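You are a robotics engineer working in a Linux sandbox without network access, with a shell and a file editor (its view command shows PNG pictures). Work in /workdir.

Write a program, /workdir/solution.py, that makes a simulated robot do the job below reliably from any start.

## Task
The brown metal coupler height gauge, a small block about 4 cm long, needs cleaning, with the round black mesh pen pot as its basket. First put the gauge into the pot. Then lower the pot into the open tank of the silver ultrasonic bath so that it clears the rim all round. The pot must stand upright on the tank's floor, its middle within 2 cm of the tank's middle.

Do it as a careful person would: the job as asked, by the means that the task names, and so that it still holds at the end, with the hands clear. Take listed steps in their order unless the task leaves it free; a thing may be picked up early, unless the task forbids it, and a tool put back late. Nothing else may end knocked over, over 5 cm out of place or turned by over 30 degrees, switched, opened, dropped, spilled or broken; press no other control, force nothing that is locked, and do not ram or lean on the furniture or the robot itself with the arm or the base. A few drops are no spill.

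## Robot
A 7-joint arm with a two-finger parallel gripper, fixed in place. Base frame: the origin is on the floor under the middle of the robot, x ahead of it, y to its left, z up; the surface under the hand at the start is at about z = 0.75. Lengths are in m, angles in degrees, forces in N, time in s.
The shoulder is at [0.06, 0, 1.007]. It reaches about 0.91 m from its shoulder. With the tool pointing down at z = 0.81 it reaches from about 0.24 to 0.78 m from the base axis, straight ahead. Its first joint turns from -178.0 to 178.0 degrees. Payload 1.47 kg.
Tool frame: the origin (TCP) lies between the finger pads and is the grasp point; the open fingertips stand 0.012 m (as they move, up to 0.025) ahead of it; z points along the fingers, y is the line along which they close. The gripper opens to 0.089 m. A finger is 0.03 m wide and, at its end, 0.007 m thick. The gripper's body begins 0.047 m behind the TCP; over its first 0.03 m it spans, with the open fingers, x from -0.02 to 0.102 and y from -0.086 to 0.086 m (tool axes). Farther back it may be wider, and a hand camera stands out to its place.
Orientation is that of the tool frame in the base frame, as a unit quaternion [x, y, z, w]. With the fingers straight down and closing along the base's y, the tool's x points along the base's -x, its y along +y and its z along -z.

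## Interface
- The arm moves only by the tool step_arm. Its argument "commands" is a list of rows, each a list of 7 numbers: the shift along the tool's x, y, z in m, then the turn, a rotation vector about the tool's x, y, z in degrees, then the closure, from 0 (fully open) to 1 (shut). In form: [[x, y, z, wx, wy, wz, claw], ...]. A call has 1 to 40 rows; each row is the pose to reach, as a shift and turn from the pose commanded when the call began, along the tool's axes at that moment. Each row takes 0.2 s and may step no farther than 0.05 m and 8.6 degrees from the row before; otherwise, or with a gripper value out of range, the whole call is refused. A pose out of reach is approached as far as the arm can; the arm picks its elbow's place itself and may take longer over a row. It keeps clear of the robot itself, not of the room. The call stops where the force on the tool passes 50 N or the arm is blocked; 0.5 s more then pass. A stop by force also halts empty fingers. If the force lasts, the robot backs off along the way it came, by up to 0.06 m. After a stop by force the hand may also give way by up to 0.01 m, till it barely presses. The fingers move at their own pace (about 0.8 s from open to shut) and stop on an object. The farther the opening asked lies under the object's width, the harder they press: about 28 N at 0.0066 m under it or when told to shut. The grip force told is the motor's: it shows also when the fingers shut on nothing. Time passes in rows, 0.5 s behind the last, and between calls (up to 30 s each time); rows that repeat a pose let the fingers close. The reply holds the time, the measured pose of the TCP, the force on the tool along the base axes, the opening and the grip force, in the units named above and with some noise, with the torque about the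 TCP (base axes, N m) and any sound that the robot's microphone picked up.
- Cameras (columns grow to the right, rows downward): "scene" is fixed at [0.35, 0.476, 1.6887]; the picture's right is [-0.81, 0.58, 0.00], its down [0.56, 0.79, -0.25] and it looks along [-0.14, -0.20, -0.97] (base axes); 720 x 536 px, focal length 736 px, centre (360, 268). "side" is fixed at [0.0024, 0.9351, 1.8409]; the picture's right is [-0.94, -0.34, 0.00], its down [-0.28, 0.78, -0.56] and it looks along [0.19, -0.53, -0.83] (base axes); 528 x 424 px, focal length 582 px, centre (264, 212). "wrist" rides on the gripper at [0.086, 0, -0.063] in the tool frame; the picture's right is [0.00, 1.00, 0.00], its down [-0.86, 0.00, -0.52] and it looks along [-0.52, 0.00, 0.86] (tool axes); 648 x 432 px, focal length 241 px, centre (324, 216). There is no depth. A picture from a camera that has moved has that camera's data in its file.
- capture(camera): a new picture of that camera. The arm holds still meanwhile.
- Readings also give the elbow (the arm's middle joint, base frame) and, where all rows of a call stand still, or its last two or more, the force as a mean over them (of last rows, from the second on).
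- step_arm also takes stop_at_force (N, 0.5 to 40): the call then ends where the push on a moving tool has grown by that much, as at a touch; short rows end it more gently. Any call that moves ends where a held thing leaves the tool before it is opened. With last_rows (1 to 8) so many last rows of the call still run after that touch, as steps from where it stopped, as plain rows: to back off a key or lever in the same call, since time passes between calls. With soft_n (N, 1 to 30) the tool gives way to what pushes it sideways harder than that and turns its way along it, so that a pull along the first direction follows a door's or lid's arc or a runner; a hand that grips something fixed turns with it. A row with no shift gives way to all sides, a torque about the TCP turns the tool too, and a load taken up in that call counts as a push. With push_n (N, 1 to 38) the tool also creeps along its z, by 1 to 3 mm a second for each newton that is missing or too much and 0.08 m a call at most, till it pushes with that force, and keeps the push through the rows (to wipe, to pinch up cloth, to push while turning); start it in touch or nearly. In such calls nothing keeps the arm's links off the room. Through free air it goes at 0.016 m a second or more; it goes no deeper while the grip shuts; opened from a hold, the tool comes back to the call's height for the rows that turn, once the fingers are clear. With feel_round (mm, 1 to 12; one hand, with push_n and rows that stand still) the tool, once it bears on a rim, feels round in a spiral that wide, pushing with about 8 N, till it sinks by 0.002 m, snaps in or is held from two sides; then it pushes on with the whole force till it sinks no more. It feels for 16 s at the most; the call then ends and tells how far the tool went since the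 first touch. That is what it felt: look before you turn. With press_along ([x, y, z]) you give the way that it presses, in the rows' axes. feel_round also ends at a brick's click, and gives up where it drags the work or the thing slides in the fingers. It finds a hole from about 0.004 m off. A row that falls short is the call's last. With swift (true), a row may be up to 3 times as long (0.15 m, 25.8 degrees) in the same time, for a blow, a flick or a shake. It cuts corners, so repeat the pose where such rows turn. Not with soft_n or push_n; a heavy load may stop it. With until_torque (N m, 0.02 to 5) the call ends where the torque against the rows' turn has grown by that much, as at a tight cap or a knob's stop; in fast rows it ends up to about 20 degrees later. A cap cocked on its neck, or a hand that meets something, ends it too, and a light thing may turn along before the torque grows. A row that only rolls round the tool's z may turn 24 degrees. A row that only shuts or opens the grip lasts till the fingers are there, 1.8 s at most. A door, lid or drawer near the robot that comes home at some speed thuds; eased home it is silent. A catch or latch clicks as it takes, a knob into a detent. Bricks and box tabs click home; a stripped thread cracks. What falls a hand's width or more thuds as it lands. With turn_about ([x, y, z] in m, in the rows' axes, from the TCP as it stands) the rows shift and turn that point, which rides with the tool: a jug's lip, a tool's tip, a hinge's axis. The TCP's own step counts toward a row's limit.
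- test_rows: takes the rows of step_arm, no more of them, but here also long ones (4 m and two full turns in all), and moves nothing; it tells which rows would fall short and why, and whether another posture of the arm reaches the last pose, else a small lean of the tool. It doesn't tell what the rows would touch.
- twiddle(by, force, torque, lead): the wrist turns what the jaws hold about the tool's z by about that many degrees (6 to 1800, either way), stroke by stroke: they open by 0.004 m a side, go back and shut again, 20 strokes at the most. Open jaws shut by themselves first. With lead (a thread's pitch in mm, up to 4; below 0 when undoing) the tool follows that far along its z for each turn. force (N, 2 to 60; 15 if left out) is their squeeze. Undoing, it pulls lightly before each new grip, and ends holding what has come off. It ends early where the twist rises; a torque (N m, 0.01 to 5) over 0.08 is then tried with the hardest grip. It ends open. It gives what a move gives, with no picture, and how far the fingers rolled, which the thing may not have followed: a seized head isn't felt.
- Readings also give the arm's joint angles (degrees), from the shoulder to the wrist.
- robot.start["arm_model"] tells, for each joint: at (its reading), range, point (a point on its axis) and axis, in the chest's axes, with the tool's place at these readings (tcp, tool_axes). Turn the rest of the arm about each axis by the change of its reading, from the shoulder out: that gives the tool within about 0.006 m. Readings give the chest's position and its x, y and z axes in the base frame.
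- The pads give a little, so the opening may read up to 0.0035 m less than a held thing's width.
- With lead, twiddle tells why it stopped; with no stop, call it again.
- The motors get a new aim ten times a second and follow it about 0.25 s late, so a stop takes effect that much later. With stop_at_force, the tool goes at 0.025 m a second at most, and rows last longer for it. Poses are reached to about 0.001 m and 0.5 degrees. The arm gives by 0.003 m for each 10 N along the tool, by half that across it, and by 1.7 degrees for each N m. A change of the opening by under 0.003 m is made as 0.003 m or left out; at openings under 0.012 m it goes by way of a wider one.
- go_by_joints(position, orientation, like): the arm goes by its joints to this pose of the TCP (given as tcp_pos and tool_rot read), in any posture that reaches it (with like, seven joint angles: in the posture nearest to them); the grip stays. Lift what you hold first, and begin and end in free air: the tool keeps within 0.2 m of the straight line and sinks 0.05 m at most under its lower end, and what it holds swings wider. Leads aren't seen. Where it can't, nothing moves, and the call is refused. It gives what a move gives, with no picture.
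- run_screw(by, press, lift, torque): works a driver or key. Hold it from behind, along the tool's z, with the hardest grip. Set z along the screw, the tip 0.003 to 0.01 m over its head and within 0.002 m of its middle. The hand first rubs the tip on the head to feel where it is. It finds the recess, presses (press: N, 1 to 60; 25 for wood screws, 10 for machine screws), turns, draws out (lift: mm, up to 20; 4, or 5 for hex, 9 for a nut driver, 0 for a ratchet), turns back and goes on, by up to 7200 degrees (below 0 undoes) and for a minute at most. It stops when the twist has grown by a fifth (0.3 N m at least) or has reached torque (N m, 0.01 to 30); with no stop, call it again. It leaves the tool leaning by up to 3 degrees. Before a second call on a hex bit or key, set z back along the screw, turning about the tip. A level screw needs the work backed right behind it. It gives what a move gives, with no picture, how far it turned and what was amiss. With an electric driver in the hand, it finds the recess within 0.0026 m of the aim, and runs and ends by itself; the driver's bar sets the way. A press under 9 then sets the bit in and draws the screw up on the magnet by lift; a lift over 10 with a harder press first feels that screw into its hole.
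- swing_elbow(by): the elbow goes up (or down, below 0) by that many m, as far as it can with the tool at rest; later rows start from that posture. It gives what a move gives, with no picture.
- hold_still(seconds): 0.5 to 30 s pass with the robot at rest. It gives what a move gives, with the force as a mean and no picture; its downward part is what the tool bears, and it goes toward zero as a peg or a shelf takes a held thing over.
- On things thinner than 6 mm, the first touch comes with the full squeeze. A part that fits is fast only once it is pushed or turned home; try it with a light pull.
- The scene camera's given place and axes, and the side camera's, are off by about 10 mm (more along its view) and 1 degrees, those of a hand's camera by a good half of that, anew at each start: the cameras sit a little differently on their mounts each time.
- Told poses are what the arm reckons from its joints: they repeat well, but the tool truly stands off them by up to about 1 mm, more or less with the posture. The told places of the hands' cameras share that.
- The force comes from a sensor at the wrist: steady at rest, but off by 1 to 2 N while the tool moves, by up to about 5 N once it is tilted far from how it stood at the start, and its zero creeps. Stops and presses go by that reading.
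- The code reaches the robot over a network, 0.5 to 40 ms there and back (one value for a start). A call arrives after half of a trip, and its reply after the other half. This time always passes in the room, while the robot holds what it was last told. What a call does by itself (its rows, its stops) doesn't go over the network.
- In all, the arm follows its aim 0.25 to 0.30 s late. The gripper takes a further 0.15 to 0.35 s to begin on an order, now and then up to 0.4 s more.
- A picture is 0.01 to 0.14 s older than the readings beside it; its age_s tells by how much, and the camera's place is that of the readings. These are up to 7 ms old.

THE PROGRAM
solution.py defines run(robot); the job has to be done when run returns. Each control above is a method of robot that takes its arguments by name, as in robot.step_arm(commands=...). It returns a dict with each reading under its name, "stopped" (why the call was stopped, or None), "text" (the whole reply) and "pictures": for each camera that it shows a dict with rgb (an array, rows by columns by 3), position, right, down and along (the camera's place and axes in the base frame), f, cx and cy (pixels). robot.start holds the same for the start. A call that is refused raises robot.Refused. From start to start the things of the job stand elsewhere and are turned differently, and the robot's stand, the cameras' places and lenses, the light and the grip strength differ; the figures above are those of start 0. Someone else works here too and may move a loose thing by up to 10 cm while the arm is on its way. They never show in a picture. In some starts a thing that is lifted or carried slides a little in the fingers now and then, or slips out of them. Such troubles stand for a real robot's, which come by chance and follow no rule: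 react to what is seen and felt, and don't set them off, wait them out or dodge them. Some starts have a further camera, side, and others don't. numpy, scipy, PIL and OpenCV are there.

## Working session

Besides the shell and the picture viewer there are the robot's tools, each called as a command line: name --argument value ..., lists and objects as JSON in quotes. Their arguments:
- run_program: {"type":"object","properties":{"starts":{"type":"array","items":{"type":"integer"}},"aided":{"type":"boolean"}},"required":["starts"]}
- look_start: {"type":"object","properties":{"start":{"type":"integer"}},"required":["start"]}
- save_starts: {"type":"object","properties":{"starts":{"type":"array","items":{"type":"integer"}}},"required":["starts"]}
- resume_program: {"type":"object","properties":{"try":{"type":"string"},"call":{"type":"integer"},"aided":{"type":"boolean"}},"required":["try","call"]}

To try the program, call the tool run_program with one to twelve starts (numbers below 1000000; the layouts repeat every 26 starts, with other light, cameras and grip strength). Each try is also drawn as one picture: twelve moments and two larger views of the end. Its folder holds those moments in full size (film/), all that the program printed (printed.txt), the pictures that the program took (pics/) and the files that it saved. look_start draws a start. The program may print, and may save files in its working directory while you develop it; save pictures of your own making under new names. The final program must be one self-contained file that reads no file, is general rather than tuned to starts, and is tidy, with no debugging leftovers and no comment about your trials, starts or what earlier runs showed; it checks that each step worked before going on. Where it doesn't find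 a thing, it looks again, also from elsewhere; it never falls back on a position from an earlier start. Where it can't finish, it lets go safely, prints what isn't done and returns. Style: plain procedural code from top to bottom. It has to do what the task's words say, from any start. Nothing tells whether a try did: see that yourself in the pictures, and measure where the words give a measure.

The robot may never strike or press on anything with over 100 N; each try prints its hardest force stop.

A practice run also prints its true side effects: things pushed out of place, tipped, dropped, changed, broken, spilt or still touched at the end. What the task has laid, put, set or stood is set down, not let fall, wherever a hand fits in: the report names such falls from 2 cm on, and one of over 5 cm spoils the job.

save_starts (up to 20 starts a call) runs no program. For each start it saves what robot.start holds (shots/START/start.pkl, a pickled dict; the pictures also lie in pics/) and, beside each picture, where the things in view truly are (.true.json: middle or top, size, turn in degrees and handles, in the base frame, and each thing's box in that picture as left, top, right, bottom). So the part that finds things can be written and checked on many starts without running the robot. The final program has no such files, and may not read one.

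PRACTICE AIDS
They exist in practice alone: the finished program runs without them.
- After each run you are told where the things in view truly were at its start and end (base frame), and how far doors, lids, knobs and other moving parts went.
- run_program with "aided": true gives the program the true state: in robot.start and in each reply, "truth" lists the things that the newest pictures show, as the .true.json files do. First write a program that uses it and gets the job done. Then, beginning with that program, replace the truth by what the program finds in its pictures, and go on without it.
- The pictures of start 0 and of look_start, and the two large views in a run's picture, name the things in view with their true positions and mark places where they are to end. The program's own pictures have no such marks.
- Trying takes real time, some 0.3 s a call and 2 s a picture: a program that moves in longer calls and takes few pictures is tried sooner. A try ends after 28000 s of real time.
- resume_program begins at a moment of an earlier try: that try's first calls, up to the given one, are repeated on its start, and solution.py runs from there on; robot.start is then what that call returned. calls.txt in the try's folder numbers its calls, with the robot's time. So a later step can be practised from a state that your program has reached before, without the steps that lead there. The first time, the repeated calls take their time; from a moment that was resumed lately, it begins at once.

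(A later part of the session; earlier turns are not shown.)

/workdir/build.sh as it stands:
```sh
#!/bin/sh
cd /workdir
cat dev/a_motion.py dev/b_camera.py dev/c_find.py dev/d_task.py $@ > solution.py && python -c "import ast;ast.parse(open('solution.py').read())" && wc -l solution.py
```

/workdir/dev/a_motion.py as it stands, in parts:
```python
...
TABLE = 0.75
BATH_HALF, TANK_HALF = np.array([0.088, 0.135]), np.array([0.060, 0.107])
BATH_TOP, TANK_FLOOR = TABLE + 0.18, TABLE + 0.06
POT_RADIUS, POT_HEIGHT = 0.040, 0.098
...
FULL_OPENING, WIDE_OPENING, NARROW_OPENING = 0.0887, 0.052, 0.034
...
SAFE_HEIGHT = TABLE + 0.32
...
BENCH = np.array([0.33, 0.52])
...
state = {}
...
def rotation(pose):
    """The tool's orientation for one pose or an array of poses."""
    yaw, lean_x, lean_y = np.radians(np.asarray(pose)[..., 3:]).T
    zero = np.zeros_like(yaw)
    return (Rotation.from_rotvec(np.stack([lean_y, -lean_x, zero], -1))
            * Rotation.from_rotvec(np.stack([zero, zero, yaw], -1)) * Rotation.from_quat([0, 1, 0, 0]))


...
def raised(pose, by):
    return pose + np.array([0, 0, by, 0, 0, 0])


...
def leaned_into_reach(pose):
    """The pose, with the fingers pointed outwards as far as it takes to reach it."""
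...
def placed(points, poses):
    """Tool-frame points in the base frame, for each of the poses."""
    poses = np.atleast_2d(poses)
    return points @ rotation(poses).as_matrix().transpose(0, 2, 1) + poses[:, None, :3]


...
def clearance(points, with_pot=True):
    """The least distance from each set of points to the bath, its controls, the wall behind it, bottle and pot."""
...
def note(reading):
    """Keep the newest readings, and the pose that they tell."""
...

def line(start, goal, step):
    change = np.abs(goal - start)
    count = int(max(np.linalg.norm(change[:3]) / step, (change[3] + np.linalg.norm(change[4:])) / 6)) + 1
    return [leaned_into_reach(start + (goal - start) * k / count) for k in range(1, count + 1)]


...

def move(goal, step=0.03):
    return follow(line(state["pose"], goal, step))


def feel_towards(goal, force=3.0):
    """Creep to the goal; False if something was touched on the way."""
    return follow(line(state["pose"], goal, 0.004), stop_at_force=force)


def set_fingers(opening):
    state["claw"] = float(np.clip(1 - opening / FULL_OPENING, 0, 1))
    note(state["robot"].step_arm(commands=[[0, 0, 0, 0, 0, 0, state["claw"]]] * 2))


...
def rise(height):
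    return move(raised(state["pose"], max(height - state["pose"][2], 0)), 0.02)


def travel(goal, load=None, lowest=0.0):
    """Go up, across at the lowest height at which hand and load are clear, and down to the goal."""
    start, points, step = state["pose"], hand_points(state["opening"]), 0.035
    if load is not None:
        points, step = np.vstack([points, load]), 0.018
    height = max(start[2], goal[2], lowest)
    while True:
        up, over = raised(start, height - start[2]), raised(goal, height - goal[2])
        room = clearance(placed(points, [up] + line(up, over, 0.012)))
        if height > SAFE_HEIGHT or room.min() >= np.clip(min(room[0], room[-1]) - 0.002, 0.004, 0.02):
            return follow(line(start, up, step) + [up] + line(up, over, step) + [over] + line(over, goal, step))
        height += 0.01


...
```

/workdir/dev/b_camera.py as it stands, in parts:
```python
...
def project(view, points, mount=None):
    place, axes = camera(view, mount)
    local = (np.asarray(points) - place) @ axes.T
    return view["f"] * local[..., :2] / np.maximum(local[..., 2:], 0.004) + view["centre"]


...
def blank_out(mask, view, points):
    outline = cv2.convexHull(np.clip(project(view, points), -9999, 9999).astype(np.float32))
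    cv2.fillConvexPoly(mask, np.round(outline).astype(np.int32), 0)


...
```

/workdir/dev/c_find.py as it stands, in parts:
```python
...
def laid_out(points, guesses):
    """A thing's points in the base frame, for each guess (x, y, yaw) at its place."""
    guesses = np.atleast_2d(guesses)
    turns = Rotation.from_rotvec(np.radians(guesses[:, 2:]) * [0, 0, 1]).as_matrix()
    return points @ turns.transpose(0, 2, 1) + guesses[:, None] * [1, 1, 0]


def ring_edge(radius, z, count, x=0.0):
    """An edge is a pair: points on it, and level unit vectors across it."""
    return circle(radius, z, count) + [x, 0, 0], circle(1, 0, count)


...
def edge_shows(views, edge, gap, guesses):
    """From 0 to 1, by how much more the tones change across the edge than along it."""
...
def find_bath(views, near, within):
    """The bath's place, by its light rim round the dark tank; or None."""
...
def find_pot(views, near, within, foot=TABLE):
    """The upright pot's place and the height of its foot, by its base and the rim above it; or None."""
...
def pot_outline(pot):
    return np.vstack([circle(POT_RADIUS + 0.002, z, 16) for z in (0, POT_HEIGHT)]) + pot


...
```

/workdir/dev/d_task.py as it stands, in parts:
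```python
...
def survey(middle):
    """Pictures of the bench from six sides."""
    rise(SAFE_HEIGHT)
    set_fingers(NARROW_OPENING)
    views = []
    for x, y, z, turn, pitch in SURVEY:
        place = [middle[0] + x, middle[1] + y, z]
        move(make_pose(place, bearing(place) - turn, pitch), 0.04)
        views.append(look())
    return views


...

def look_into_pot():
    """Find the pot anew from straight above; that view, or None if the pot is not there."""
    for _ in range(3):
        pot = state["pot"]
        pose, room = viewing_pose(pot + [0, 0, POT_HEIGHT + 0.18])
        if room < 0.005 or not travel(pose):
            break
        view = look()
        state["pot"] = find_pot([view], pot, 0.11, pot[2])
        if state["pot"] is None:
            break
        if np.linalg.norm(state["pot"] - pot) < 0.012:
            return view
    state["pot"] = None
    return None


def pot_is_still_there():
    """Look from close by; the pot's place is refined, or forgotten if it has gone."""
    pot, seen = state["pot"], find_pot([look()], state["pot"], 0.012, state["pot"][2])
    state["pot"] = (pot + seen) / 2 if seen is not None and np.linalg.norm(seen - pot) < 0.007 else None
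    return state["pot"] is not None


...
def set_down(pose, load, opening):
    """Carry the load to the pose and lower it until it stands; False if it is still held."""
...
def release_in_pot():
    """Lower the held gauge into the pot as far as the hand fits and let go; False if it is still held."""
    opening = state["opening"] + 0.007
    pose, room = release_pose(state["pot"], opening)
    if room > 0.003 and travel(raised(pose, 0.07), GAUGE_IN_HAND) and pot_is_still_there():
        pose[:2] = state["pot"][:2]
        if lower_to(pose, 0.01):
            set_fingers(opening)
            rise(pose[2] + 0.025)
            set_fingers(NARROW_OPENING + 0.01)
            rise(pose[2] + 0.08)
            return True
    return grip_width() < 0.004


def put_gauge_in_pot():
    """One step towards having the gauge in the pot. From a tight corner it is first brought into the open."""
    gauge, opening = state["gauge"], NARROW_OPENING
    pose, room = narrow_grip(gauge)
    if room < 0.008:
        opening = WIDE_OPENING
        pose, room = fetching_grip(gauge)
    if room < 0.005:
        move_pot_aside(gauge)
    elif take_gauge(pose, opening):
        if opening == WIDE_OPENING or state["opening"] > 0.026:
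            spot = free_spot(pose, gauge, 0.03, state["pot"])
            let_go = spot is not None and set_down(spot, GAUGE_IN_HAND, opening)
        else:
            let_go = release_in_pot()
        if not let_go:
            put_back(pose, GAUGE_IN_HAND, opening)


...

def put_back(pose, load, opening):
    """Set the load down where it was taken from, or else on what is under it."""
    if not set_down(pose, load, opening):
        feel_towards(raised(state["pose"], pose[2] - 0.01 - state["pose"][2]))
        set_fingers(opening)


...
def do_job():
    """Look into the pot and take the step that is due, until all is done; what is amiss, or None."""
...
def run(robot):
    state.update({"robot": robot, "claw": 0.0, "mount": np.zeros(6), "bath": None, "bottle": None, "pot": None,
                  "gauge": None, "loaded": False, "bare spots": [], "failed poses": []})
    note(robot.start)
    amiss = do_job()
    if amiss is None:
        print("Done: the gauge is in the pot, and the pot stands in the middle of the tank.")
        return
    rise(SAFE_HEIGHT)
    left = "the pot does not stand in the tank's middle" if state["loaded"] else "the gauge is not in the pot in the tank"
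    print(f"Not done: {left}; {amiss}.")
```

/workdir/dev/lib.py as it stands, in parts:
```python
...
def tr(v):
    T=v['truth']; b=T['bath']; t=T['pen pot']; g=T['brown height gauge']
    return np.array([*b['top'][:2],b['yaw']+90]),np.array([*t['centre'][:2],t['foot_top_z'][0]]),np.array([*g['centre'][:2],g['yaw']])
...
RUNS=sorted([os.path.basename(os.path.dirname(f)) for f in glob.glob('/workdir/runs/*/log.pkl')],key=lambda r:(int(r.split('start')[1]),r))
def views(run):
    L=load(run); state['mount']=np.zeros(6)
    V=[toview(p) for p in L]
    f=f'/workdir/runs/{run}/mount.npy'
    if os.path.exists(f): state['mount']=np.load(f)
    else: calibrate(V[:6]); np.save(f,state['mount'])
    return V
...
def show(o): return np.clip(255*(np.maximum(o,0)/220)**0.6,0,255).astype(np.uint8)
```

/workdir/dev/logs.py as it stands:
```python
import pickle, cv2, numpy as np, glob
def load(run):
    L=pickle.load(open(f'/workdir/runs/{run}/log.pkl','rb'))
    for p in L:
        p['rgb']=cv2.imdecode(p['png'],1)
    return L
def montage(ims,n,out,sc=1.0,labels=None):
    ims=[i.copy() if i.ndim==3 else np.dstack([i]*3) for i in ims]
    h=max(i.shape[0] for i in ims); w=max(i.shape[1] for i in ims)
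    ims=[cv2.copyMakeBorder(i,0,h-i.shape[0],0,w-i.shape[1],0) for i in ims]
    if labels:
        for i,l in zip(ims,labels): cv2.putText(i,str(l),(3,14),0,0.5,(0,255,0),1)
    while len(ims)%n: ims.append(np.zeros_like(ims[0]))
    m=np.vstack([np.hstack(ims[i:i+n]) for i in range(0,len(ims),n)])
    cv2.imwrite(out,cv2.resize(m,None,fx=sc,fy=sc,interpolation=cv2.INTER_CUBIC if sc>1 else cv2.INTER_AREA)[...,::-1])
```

View /workdir/m.png

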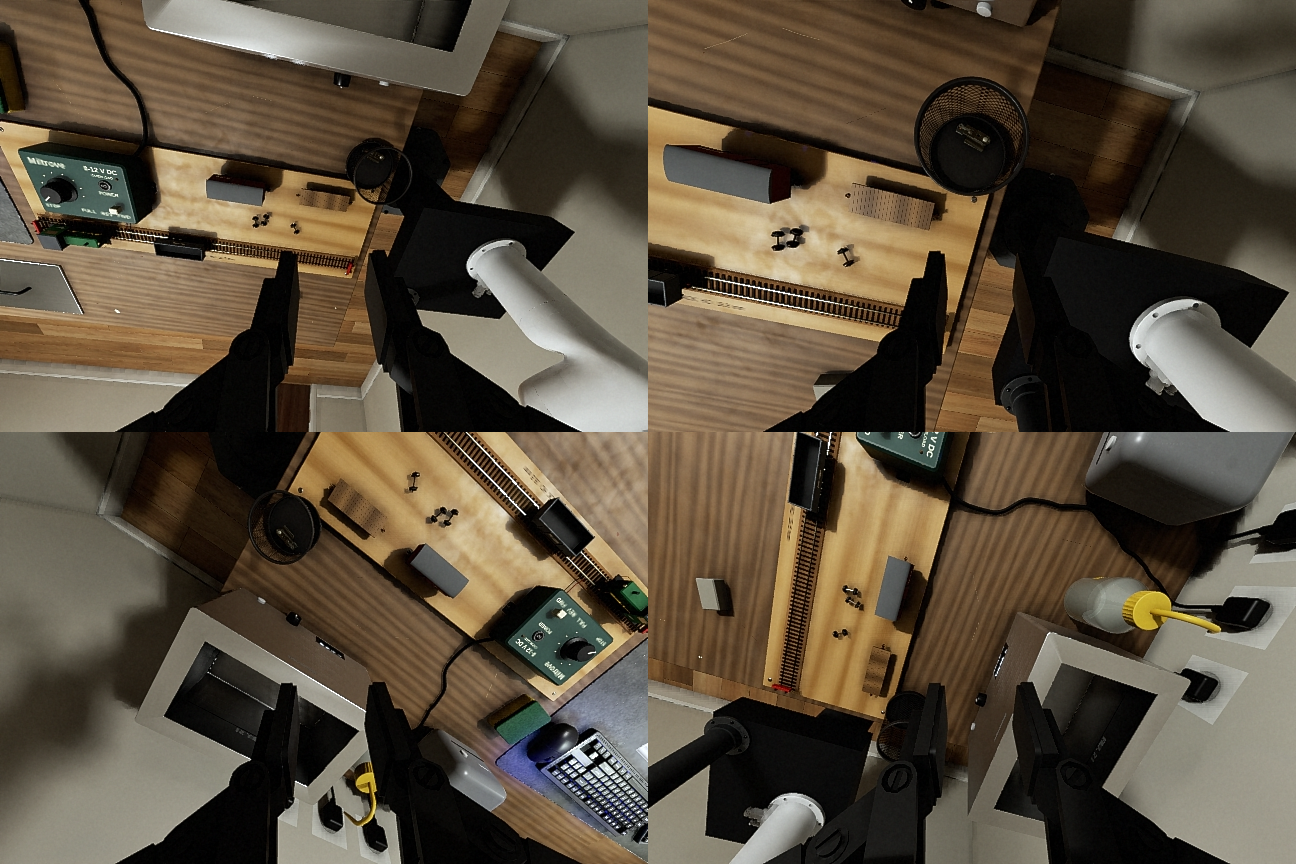

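```bash
cd /workdir; cat > dev/t_p.py <<'E'
exec(open('/workdir/dev/lib.py').read())
import sys
_search=search; last=[]
def search(*a):
    r=_search(*a); last.append(r); return r
for run in sys.argv[1:]:
    V=views(run); L=load(run)
    for i,(v,p) in enumerate(zip(V,L)):
        if v['tag'] in('look_into_pot','pot_is_still_there'):
            pot=p['belief']['pot']; last.clear()
            r=find_pot([v],pot,0.11 if v['tag'][0]=='l' else 0.012,pot[2])
            g=last[-1][0]; top=pot[2]+POT_HEIGHT-0.002
            base = ring_edge(POT_RADIUS - 0.001, pot[2] + 0.004, 60)
            rim = np.hstack([ring_edge(POT_RADIUS, top, 60), ring_edge(POT_RADIUS - 0.0032, top, 60)])
            print(run,i,v['tag'],pot,last[0],last[1],'base',edge_shows([v],base,.002,g),'rim',edge_shows([v],rim,.0015,g))
    print(state['mount'])
E
python dev/t_p.py 012_start5 012_start6 012_start8 012_start15
```

```text
012_start5 6 look_into_pot [0.2885 0.4275 0.75  ] (array([0.2885, 0.4275, 0.    ]), np.float32(0.4498875)) (array([0.2905, 0.428 , 0.    ]), np.float32(0.4648753)) base [0.4229] rim [0.511]
012_start5 9 look_into_pot [0.2905 0.428  0.75  ] (array([0.2905, 0.428 , 0.    ]), np.float32(0.47108972)) (array([0.2895, 0.428 , 0.    ]), np.float32(0.526586)) base [0.5025] rim [0.5518]
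012_start5 18 pot_is_still_there [0.289  0.4285 0.75  ] (array([0.286 , 0.4255, 0.    ]), np.float32(0.34488454)) (array([0.287 , 0.4285, 0.    ]), np.float32(0.38530362)) base [0.3315] rim [0.4479]
012_start5 19 look_into_pot [0.288  0.4285 0.75  ] (array([0.285 , 0.3835, 0.    ]), np.float32(0.20475054)) (array([0.2875, 0.3835, 0.    ]), np.float32(0.21574607)) base [0.1809] rim [0.2573]
012_start5 26 look_into_pot [0.2795 0.439  0.75  ] (array([0.2795, 0.439 , 0.    ]), np.float32(0.4533631)) (array([0.281, 0.439, 0.   ]), np.float32(0.47899505)) base [0.4081] rim [0.5623]
012_start5 27 pot_is_still_there [0.281 0.439 0.75 ] (array([0.281, 0.439, 0.   ]), np.float32(0.40107504)) (array([0.2785, 0.4405, 0.    ]), np.float32(0.3841513)) base [0.3619] rim [0.4078]
012_start5 29 look_into_pot [0.4455 0.4655 0.81  ] (array([0.4485, 0.4655, 0.    ]), np.float32(0.44944325)) (array([0.4475, 0.466 , 0.    ]), np.float32(0.45996705)) base [0.4459] rim [0.4745]
[-0.0023 -0.0017  0.0025 -0.0064 -0.01   -0.009 ]
012_start6 6 look_into_pot [0.3195 0.3845 0.75  ] (array([0.3195, 0.3845, 0.    ]), np.float32(0.4714857)) (array([0.321 , 0.3845, 0.    ]), np.float32(0.46906894)) base [0.4194] rim [0.5247]
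012_start6 9 look_into_pot [0.321  0.3845 0.75  ] (array([0.318 , 0.3845, 0.    ]), np.float32(0.48732924)) (array([0.3195, 0.384 , 0.    ]), np.float32(0.5155201)) base [0.4512] rim [0.589]
012_start6 18 look_into_pot [0.3195 0.3845 0.75  ] (array([0.3165, 0.3815, 0.    ]), np.float32(0.45290914)) (array([0.3205, 0.3825, 0.    ]), np.float32(0.49274135)) base [0.4091] rim [0.5935]
[-0.005   0.0001 -0.0034  0.0089  0.0008  0.0017]
012_start8 6 look_into_pot [0.2875 0.406  0.75  ] (array([0.2875, 0.406 , 0.    ]), np.float32(0.48365152)) (array([0.289 , 0.4045, 0.    ]), np.float32(0.51471955)) base [0.4615] rim [0.574]
012_start8 9 pot_is_still_there [0.289  0.4045 0.75  ] (array([0.286 , 0.4075, 0.    ]), np.float32(0.36584377)) (array([0.287, 0.405, 0.   ]), np.float32(0.43548203)) base [0.3996] rim [0.4745]
012_start8 10 look_into_pot [0.288  0.4048 0.75  ] (array([0.288 , 0.3628, 0.    ]), np.float32(0.1801498)) (array([0.2875, 0.3603, 0.    ]), np.float32(0.2166307)) base [0.1955] rim [0.24]
012_start8 17 look_into_pot [0.242  0.3515 0.75  ] (array([0.245 , 0.3545, 0.    ]), np.float32(0.28709802)) (array([0.2445, 0.3545, 0.    ]), np.float32(0.29054695)) base [0.1983] rim [0.4256]
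012_start8 24 look_into_pot [0.242 0.352 0.75 ] (array([0.239, 0.352, 0.   ]), np.float32(0.30710307)) (array([0.243, 0.353, 0.   ]), np.float32(0.2559771)) base [0.168] rim [0.39]
012_start8 31 look_into_pot [0.2425 0.353  0.75  ] (array([0.2425, 0.353 , 0.    ]), np.float32(0.27869013)) (array([0.2465, 0.354 , 0.    ]), np.float32(0.25832596)) base [0.1528] rim [0.4366]
012_start8 38 look_into_pot [0.242 0.351 0.75 ] (array([0.245, 0.351, 0.   ]), np.float32(0.29398546)) (array([0.2445, 0.3535, 0.    ]), np.float32(0.26585805)) base [0.1703] rim [0.415]
012_start8 45 look_into_pot [0.242 0.352 0.75 ] (array([0.239, 0.352, 0.   ]), np.float32(0.2673777)) (array([0.241, 0.354, 0.   ]), np.float32(0.25525668)) base [0.2373] rim [0.2746]
012_start8 52 look_into_pot [0.2425 0.353  0.75  ] (array([0.2395, 0.353 , 0.    ]), np.float32(0.26871565)) (array([0.243 , 0.3545, 0.    ]), np.float32(0.25246012)) base [0.1673] rim [0.3811]
[-0.0041  0.0012 -0.001  -0.0062 -0.0071 -0.0077]
012_start15 6 look_into_pot [0.247  0.4635 0.75  ] (array([0.247 , 0.4635, 0.    ]), np.float32(0.44547135)) (array([0.2475, 0.465 , 0.    ]), np.float32(0.53412217)) base [0.534] rim [0.5342]
012_start15 9 look_into_pot [0.2475 0.465  0.75  ] (array([0.2475, 0.462 , 0.    ]), np.float32(0.4769332)) (array([0.2475, 0.463 , 0.    ]), np.float32(0.53693837)) base [0.5374] rim [0.5365]
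012_start15 16 pot_is_still_there [0.247 0.463 0.75 ] (array([0.247, 0.463, 0.   ]), np.float32(0.36407244)) (array([0.2455, 0.4655, 0.    ]), np.float32(0.44238883)) base [0.3915] rim [0.4999]
012_start15 23 look_into_pot [0.258 0.652 0.75 ] (array([0.258, 0.652, 0.   ]), np.float32(0.5058285)) (array([0.258 , 0.6525, 0.    ]), np.float32(0.5266153)) base [0.5018] rim [0.5526]
012_start15 26 look_into_pot [0.258  0.6525 0.75  ] (array([0.258 , 0.6525, 0.    ]), np.float32(0.5105639)) (array([0.258 , 0.6515, 0.    ]), np.float32(0.5361015)) base [0.4871] rim [0.5901]
012_start15 35 pot_is_still_there [0.2575 0.6525 0.75  ] (array([0.2545, 0.6525, 0.    ]), np.float32(0.3836613)) (array([0.2565, 0.6515, 0.    ]), np.float32(0.47671956)) base [0.4384] rim [0.5184]
012_start15 36 look_into_pot [0.257 0.652 0.75 ] (array([0.296, 0.625, 0.   ]), np.float32(0.24329984)) (array([0.293 , 0.6265, 0.    ]), np.float32(0.21734597)) base [0.1522] rim [0.3103]
[-0.0022 -0.0087 -0.0007  0.0125  0.0097  0.0027]
```

```bash
cd /workdir; python - <<'E'
import re
p='dev/a_motion.py'; s=open(p).read()
old=s[s.index('def line(start, goal, step):'):s.index('def move(goal')]
new='''def between(start, goal, step, turn):
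    """Poses from after the start up to the goal, at most this step and turn apart."""
    change = np.abs(goal - start)
    count = int(max(np.linalg.norm(change[:3]) / step, (change[3] + np.linalg.norm(change[4:])) / turn)) + 1
    return list(np.linspace(start, goal, count + 1)[1:])


def line(start, goal, step):
    return [leaned_into_reach(pose) for pose in between(start, goal, step, 6)]


def follow(poses, **options):
    """Go through the poses; False if a touch, a block or a lost load ended the move."""
    poses = np.vstack([between(a, b, 0.045, 7.5) for a, b in zip([state["pose"]] + poses, poses)])
    for first in range(0, len(poses), 24):
        part = poses[first:first + 24]
        back = rotation(state["pose"]).inv()
        rows = np.column_stack([back.apply(part[:, :3] - state["pose"][:3]),
                                np.degrees((back * rotation(part)).as_rotvec()), np.full(len(part), state["claw"])])
        note(state["robot"].step_arm(commands=np.vstack([rows, rows[-1]]).tolist(), **options))
        if state["stopped"]:
            return False
    return True


'''
s=s.replace(old,new)
s=s.replace('''        room = clearance(placed(points, [up] + line(up, over, 0.012)))
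''','''        room = clearance(placed(points, line(up, up, step) + line(up, over, 0.012)))
''')
s=s.replace('''            return follow(line(start, up, step) + [up] + line(up, over, step) + [over] + line(over, goal, step))
''','''            corners = [start, up, up, over, over, goal]
            return follow([pose for a, b in zip(corners, corners[1:]) for pose in line(a, b, step)])
''')
open(p,'w').write(s)
p='dev/d_task.py'; s=open(p).read()
s=s.replace('''            rise(pose[2] + 0.025)
            set_fingers(NARROW_OPENING + 0.01)
''','')
s=s.replace('if opening == WIDE_OPENING or state["opening"] > 0.026:','if state["opening"] > 0.026:')
s=s.replace('''def put_back(pose, load, opening):
    """Set the load down where it was taken from, or else on what is under it."""
    if not set_down(pose, load, opening):
        feel_towards(raised(state["pose"], pose[2] - 0.01 - state["pose"][2]))
        set_fingers(opening)
''','''def let_go():
    """Lower whatever is held onto what is under it, and free the hand."""
    if state["claw"] == 1 and state["opening"] > 0.004:
        feel_towards(raised(state["pose"], TABLE + 0.02 - state["pose"][2]))
        set_fingers(state["opening"] + 0.011)


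def put_back(pose, load, opening):
    """Set the load down where it was taken from, or else where it is."""
    if not set_down(pose, load, opening):
        let_go()
''')
s=s.replace('let_go = spot is not None','released = spot is not None').replace('let_go = release_in_pot()','released = release_in_pot()').replace('if not let_go:','if not released:')
s=s.replace('''    amiss = do_job()
''','''    try:
        amiss = do_job()
    except robot.Refused as refusal:
        amiss = f"a move was refused ({refusal})"
''')
s=s.replace('''    rise(SAFE_HEIGHT)
    left =''','''    let_go()
    rise(SAFE_HEIGHT)
    left =''')
open(p,'w').write(s)
E
./build.sh dev/trace.py
cat > dev/t_b.py <<'E'
exec(open('/workdir/dev/lib.py').read())
_search=search; last=[]
def search(*a):
    r=_search(*a); last.append(r); return r
for run in RUNS:
    if not run.startswith('01') or run.startswith('012'): continue
    V=views(run); b=tr(V[0])[0]; last.clear()
    r=find_bath(V[:6],BENCH,0.3); s='%s survey %s fit %.2f'%(run,np.round((r-b)*[1000,1000,1],1),last[-1][1])
    for v in V:
        if v['tag']=='overbath':
            state.update(pose=v['pose'])
            pot=v['pose'][:3]-[0,0,0.085]
            blank_out(v['free'],v,pot_outline(pot)); r=find_bath([v],b+[.003,.003,0],0.12)
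            s+=' | over %s fit %.2f'%(np.round((last[-1][0]-b)*[1000,1000,1],1),last[-1][1])
    print(s,flush=True)
E
python dev/t_b.py
```

```text
901 solution.py
010_start0 survey [-0.5  2.   0.8] fit 0.92 | over [-0.5  0.   1. ] fit 0.80
010_start1 survey [-1.5  0.5  0. ] fit 0.88 | over [-0.5 -0.5  0.5] fit 0.77
011_start2 survey [-0.5  0.5 -0.2] fit 0.93 | over [-1.5  0.   0.2] fit 0.80
011_start4 survey [0. 1. 0.] fit 0.93 | over [-9.5 -7.5  2. ] fit 0.76
011_start7 survey [-0.5  1.   0.2] fit 0.91 | over [-1.5 -0.5  0.5] fit 0.80
011_start9 survey [-3.  -1.   0.5] fit 0.85 | over [-50.5 120.5 -40.8] fit 0.20 | over [-1.5 -1.5  0.5] fit 0.79
011_start10 survey [-1.   2.5  1. ] fit 0.87 | over [-0.5  0.5  0.5] fit 0.80
010_start11 survey [-3.  1.  0.] fit 0.82 | over [ 0.  -0.5 -0.2] fit 0.67
010_start12 survey [-2. -1.  0.] fit 0.88 | over [ 0.  -0.5 -0.5] fit 0.77
010_start14 survey [-0.5 -0.5 -0.2] fit 0.81 | over [-106.  -118.   -78.8] fit 0.24
011_start16 survey [ 1.   0.  -0.2] fit 0.91 | over [0. 0. 0.] fit 0.80
011_start17 survey [-0.5  0.5  0.5] fit 0.88 | over [1.  0.5 0.2] fit 0.78
011_start18 survey [0.5 0.5 0. ] fit 0.93 | over [ 0.   1.  -0.2] fit 0.80
011_start19 survey [-1.  2.  0.] fit 0.87 | over [-0.5  1.   0. ] fit 0.80
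011_start21 survey [-0.5  1.   0. ] fit 0.93 | over [-0.5  1.   0. ] fit 0.80
011_start22 survey [0.  1.5 0.5] fit 0.90
010_start23 survey [-1.5 -1.  -0.5] fit 0.79 | over [1.5 4.5 0. ] fit 0.59
011_start24 survey [-0.5 -2.5 -0.5] fit 0.88 | over [-102.     8.5  -80.5] fit 0.28 | over [ 1.  -1.5  0. ] fit 0.81
```

```bash
cd /workdir; cat > dev/t_b2.py <<'E'
exec(open('/workdir/dev/lib.py').read())
ims=[]
for run in ('011_start4','010_start23','010_start14','011_start9'):
    V=views(run); b=tr(V[0])[0]
    v=[v for v in V if v['tag']=='overbath'][0]
    print(run,b,tr(v)[0],v['pose'],v['opening'])
    im=show(v['rgb']).copy()
    c=laid_out(np.array([[x*TANK_HALF[0],y*TANK_HALF[1],BATH_TOP] for x,y in ((1,1),(1,-1),(-1,-1),(-1,1))]),b)[0]
    cv2.polylines(im,[np.round(project(v,c)).astype(np.int32)],True,(0,255,0),1)
    ims.append(im)
montage(ims,2,'/workdir/m.png')
E
python dev/t_b2.py
```

```text
011_start4 [0.444 0.451 0.   ] [0.444 0.444 3.   ] [0.4451 0.4443 1.0347 2.7579 7.9051 0.5346] 0.0795
010_start23 [0.447 0.465 0.   ] [0.447 0.465 0.   ] [ 0.4464  0.4658  1.0342  0.     -0.2292  0.3438] 0.078
010_start14 [0.447 0.465 0.   ] [0.447 0.465 0.   ] [   0.2537    0.3757    0.8944 -270.       -0.081     0.2431] 0.0
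011_start9 [0.447 0.515 0.   ] [0.447 0.515 0.   ] [ 0.2914  0.4754  0.9225  0.3438  0.1149 -0.1142] 0.0678
```

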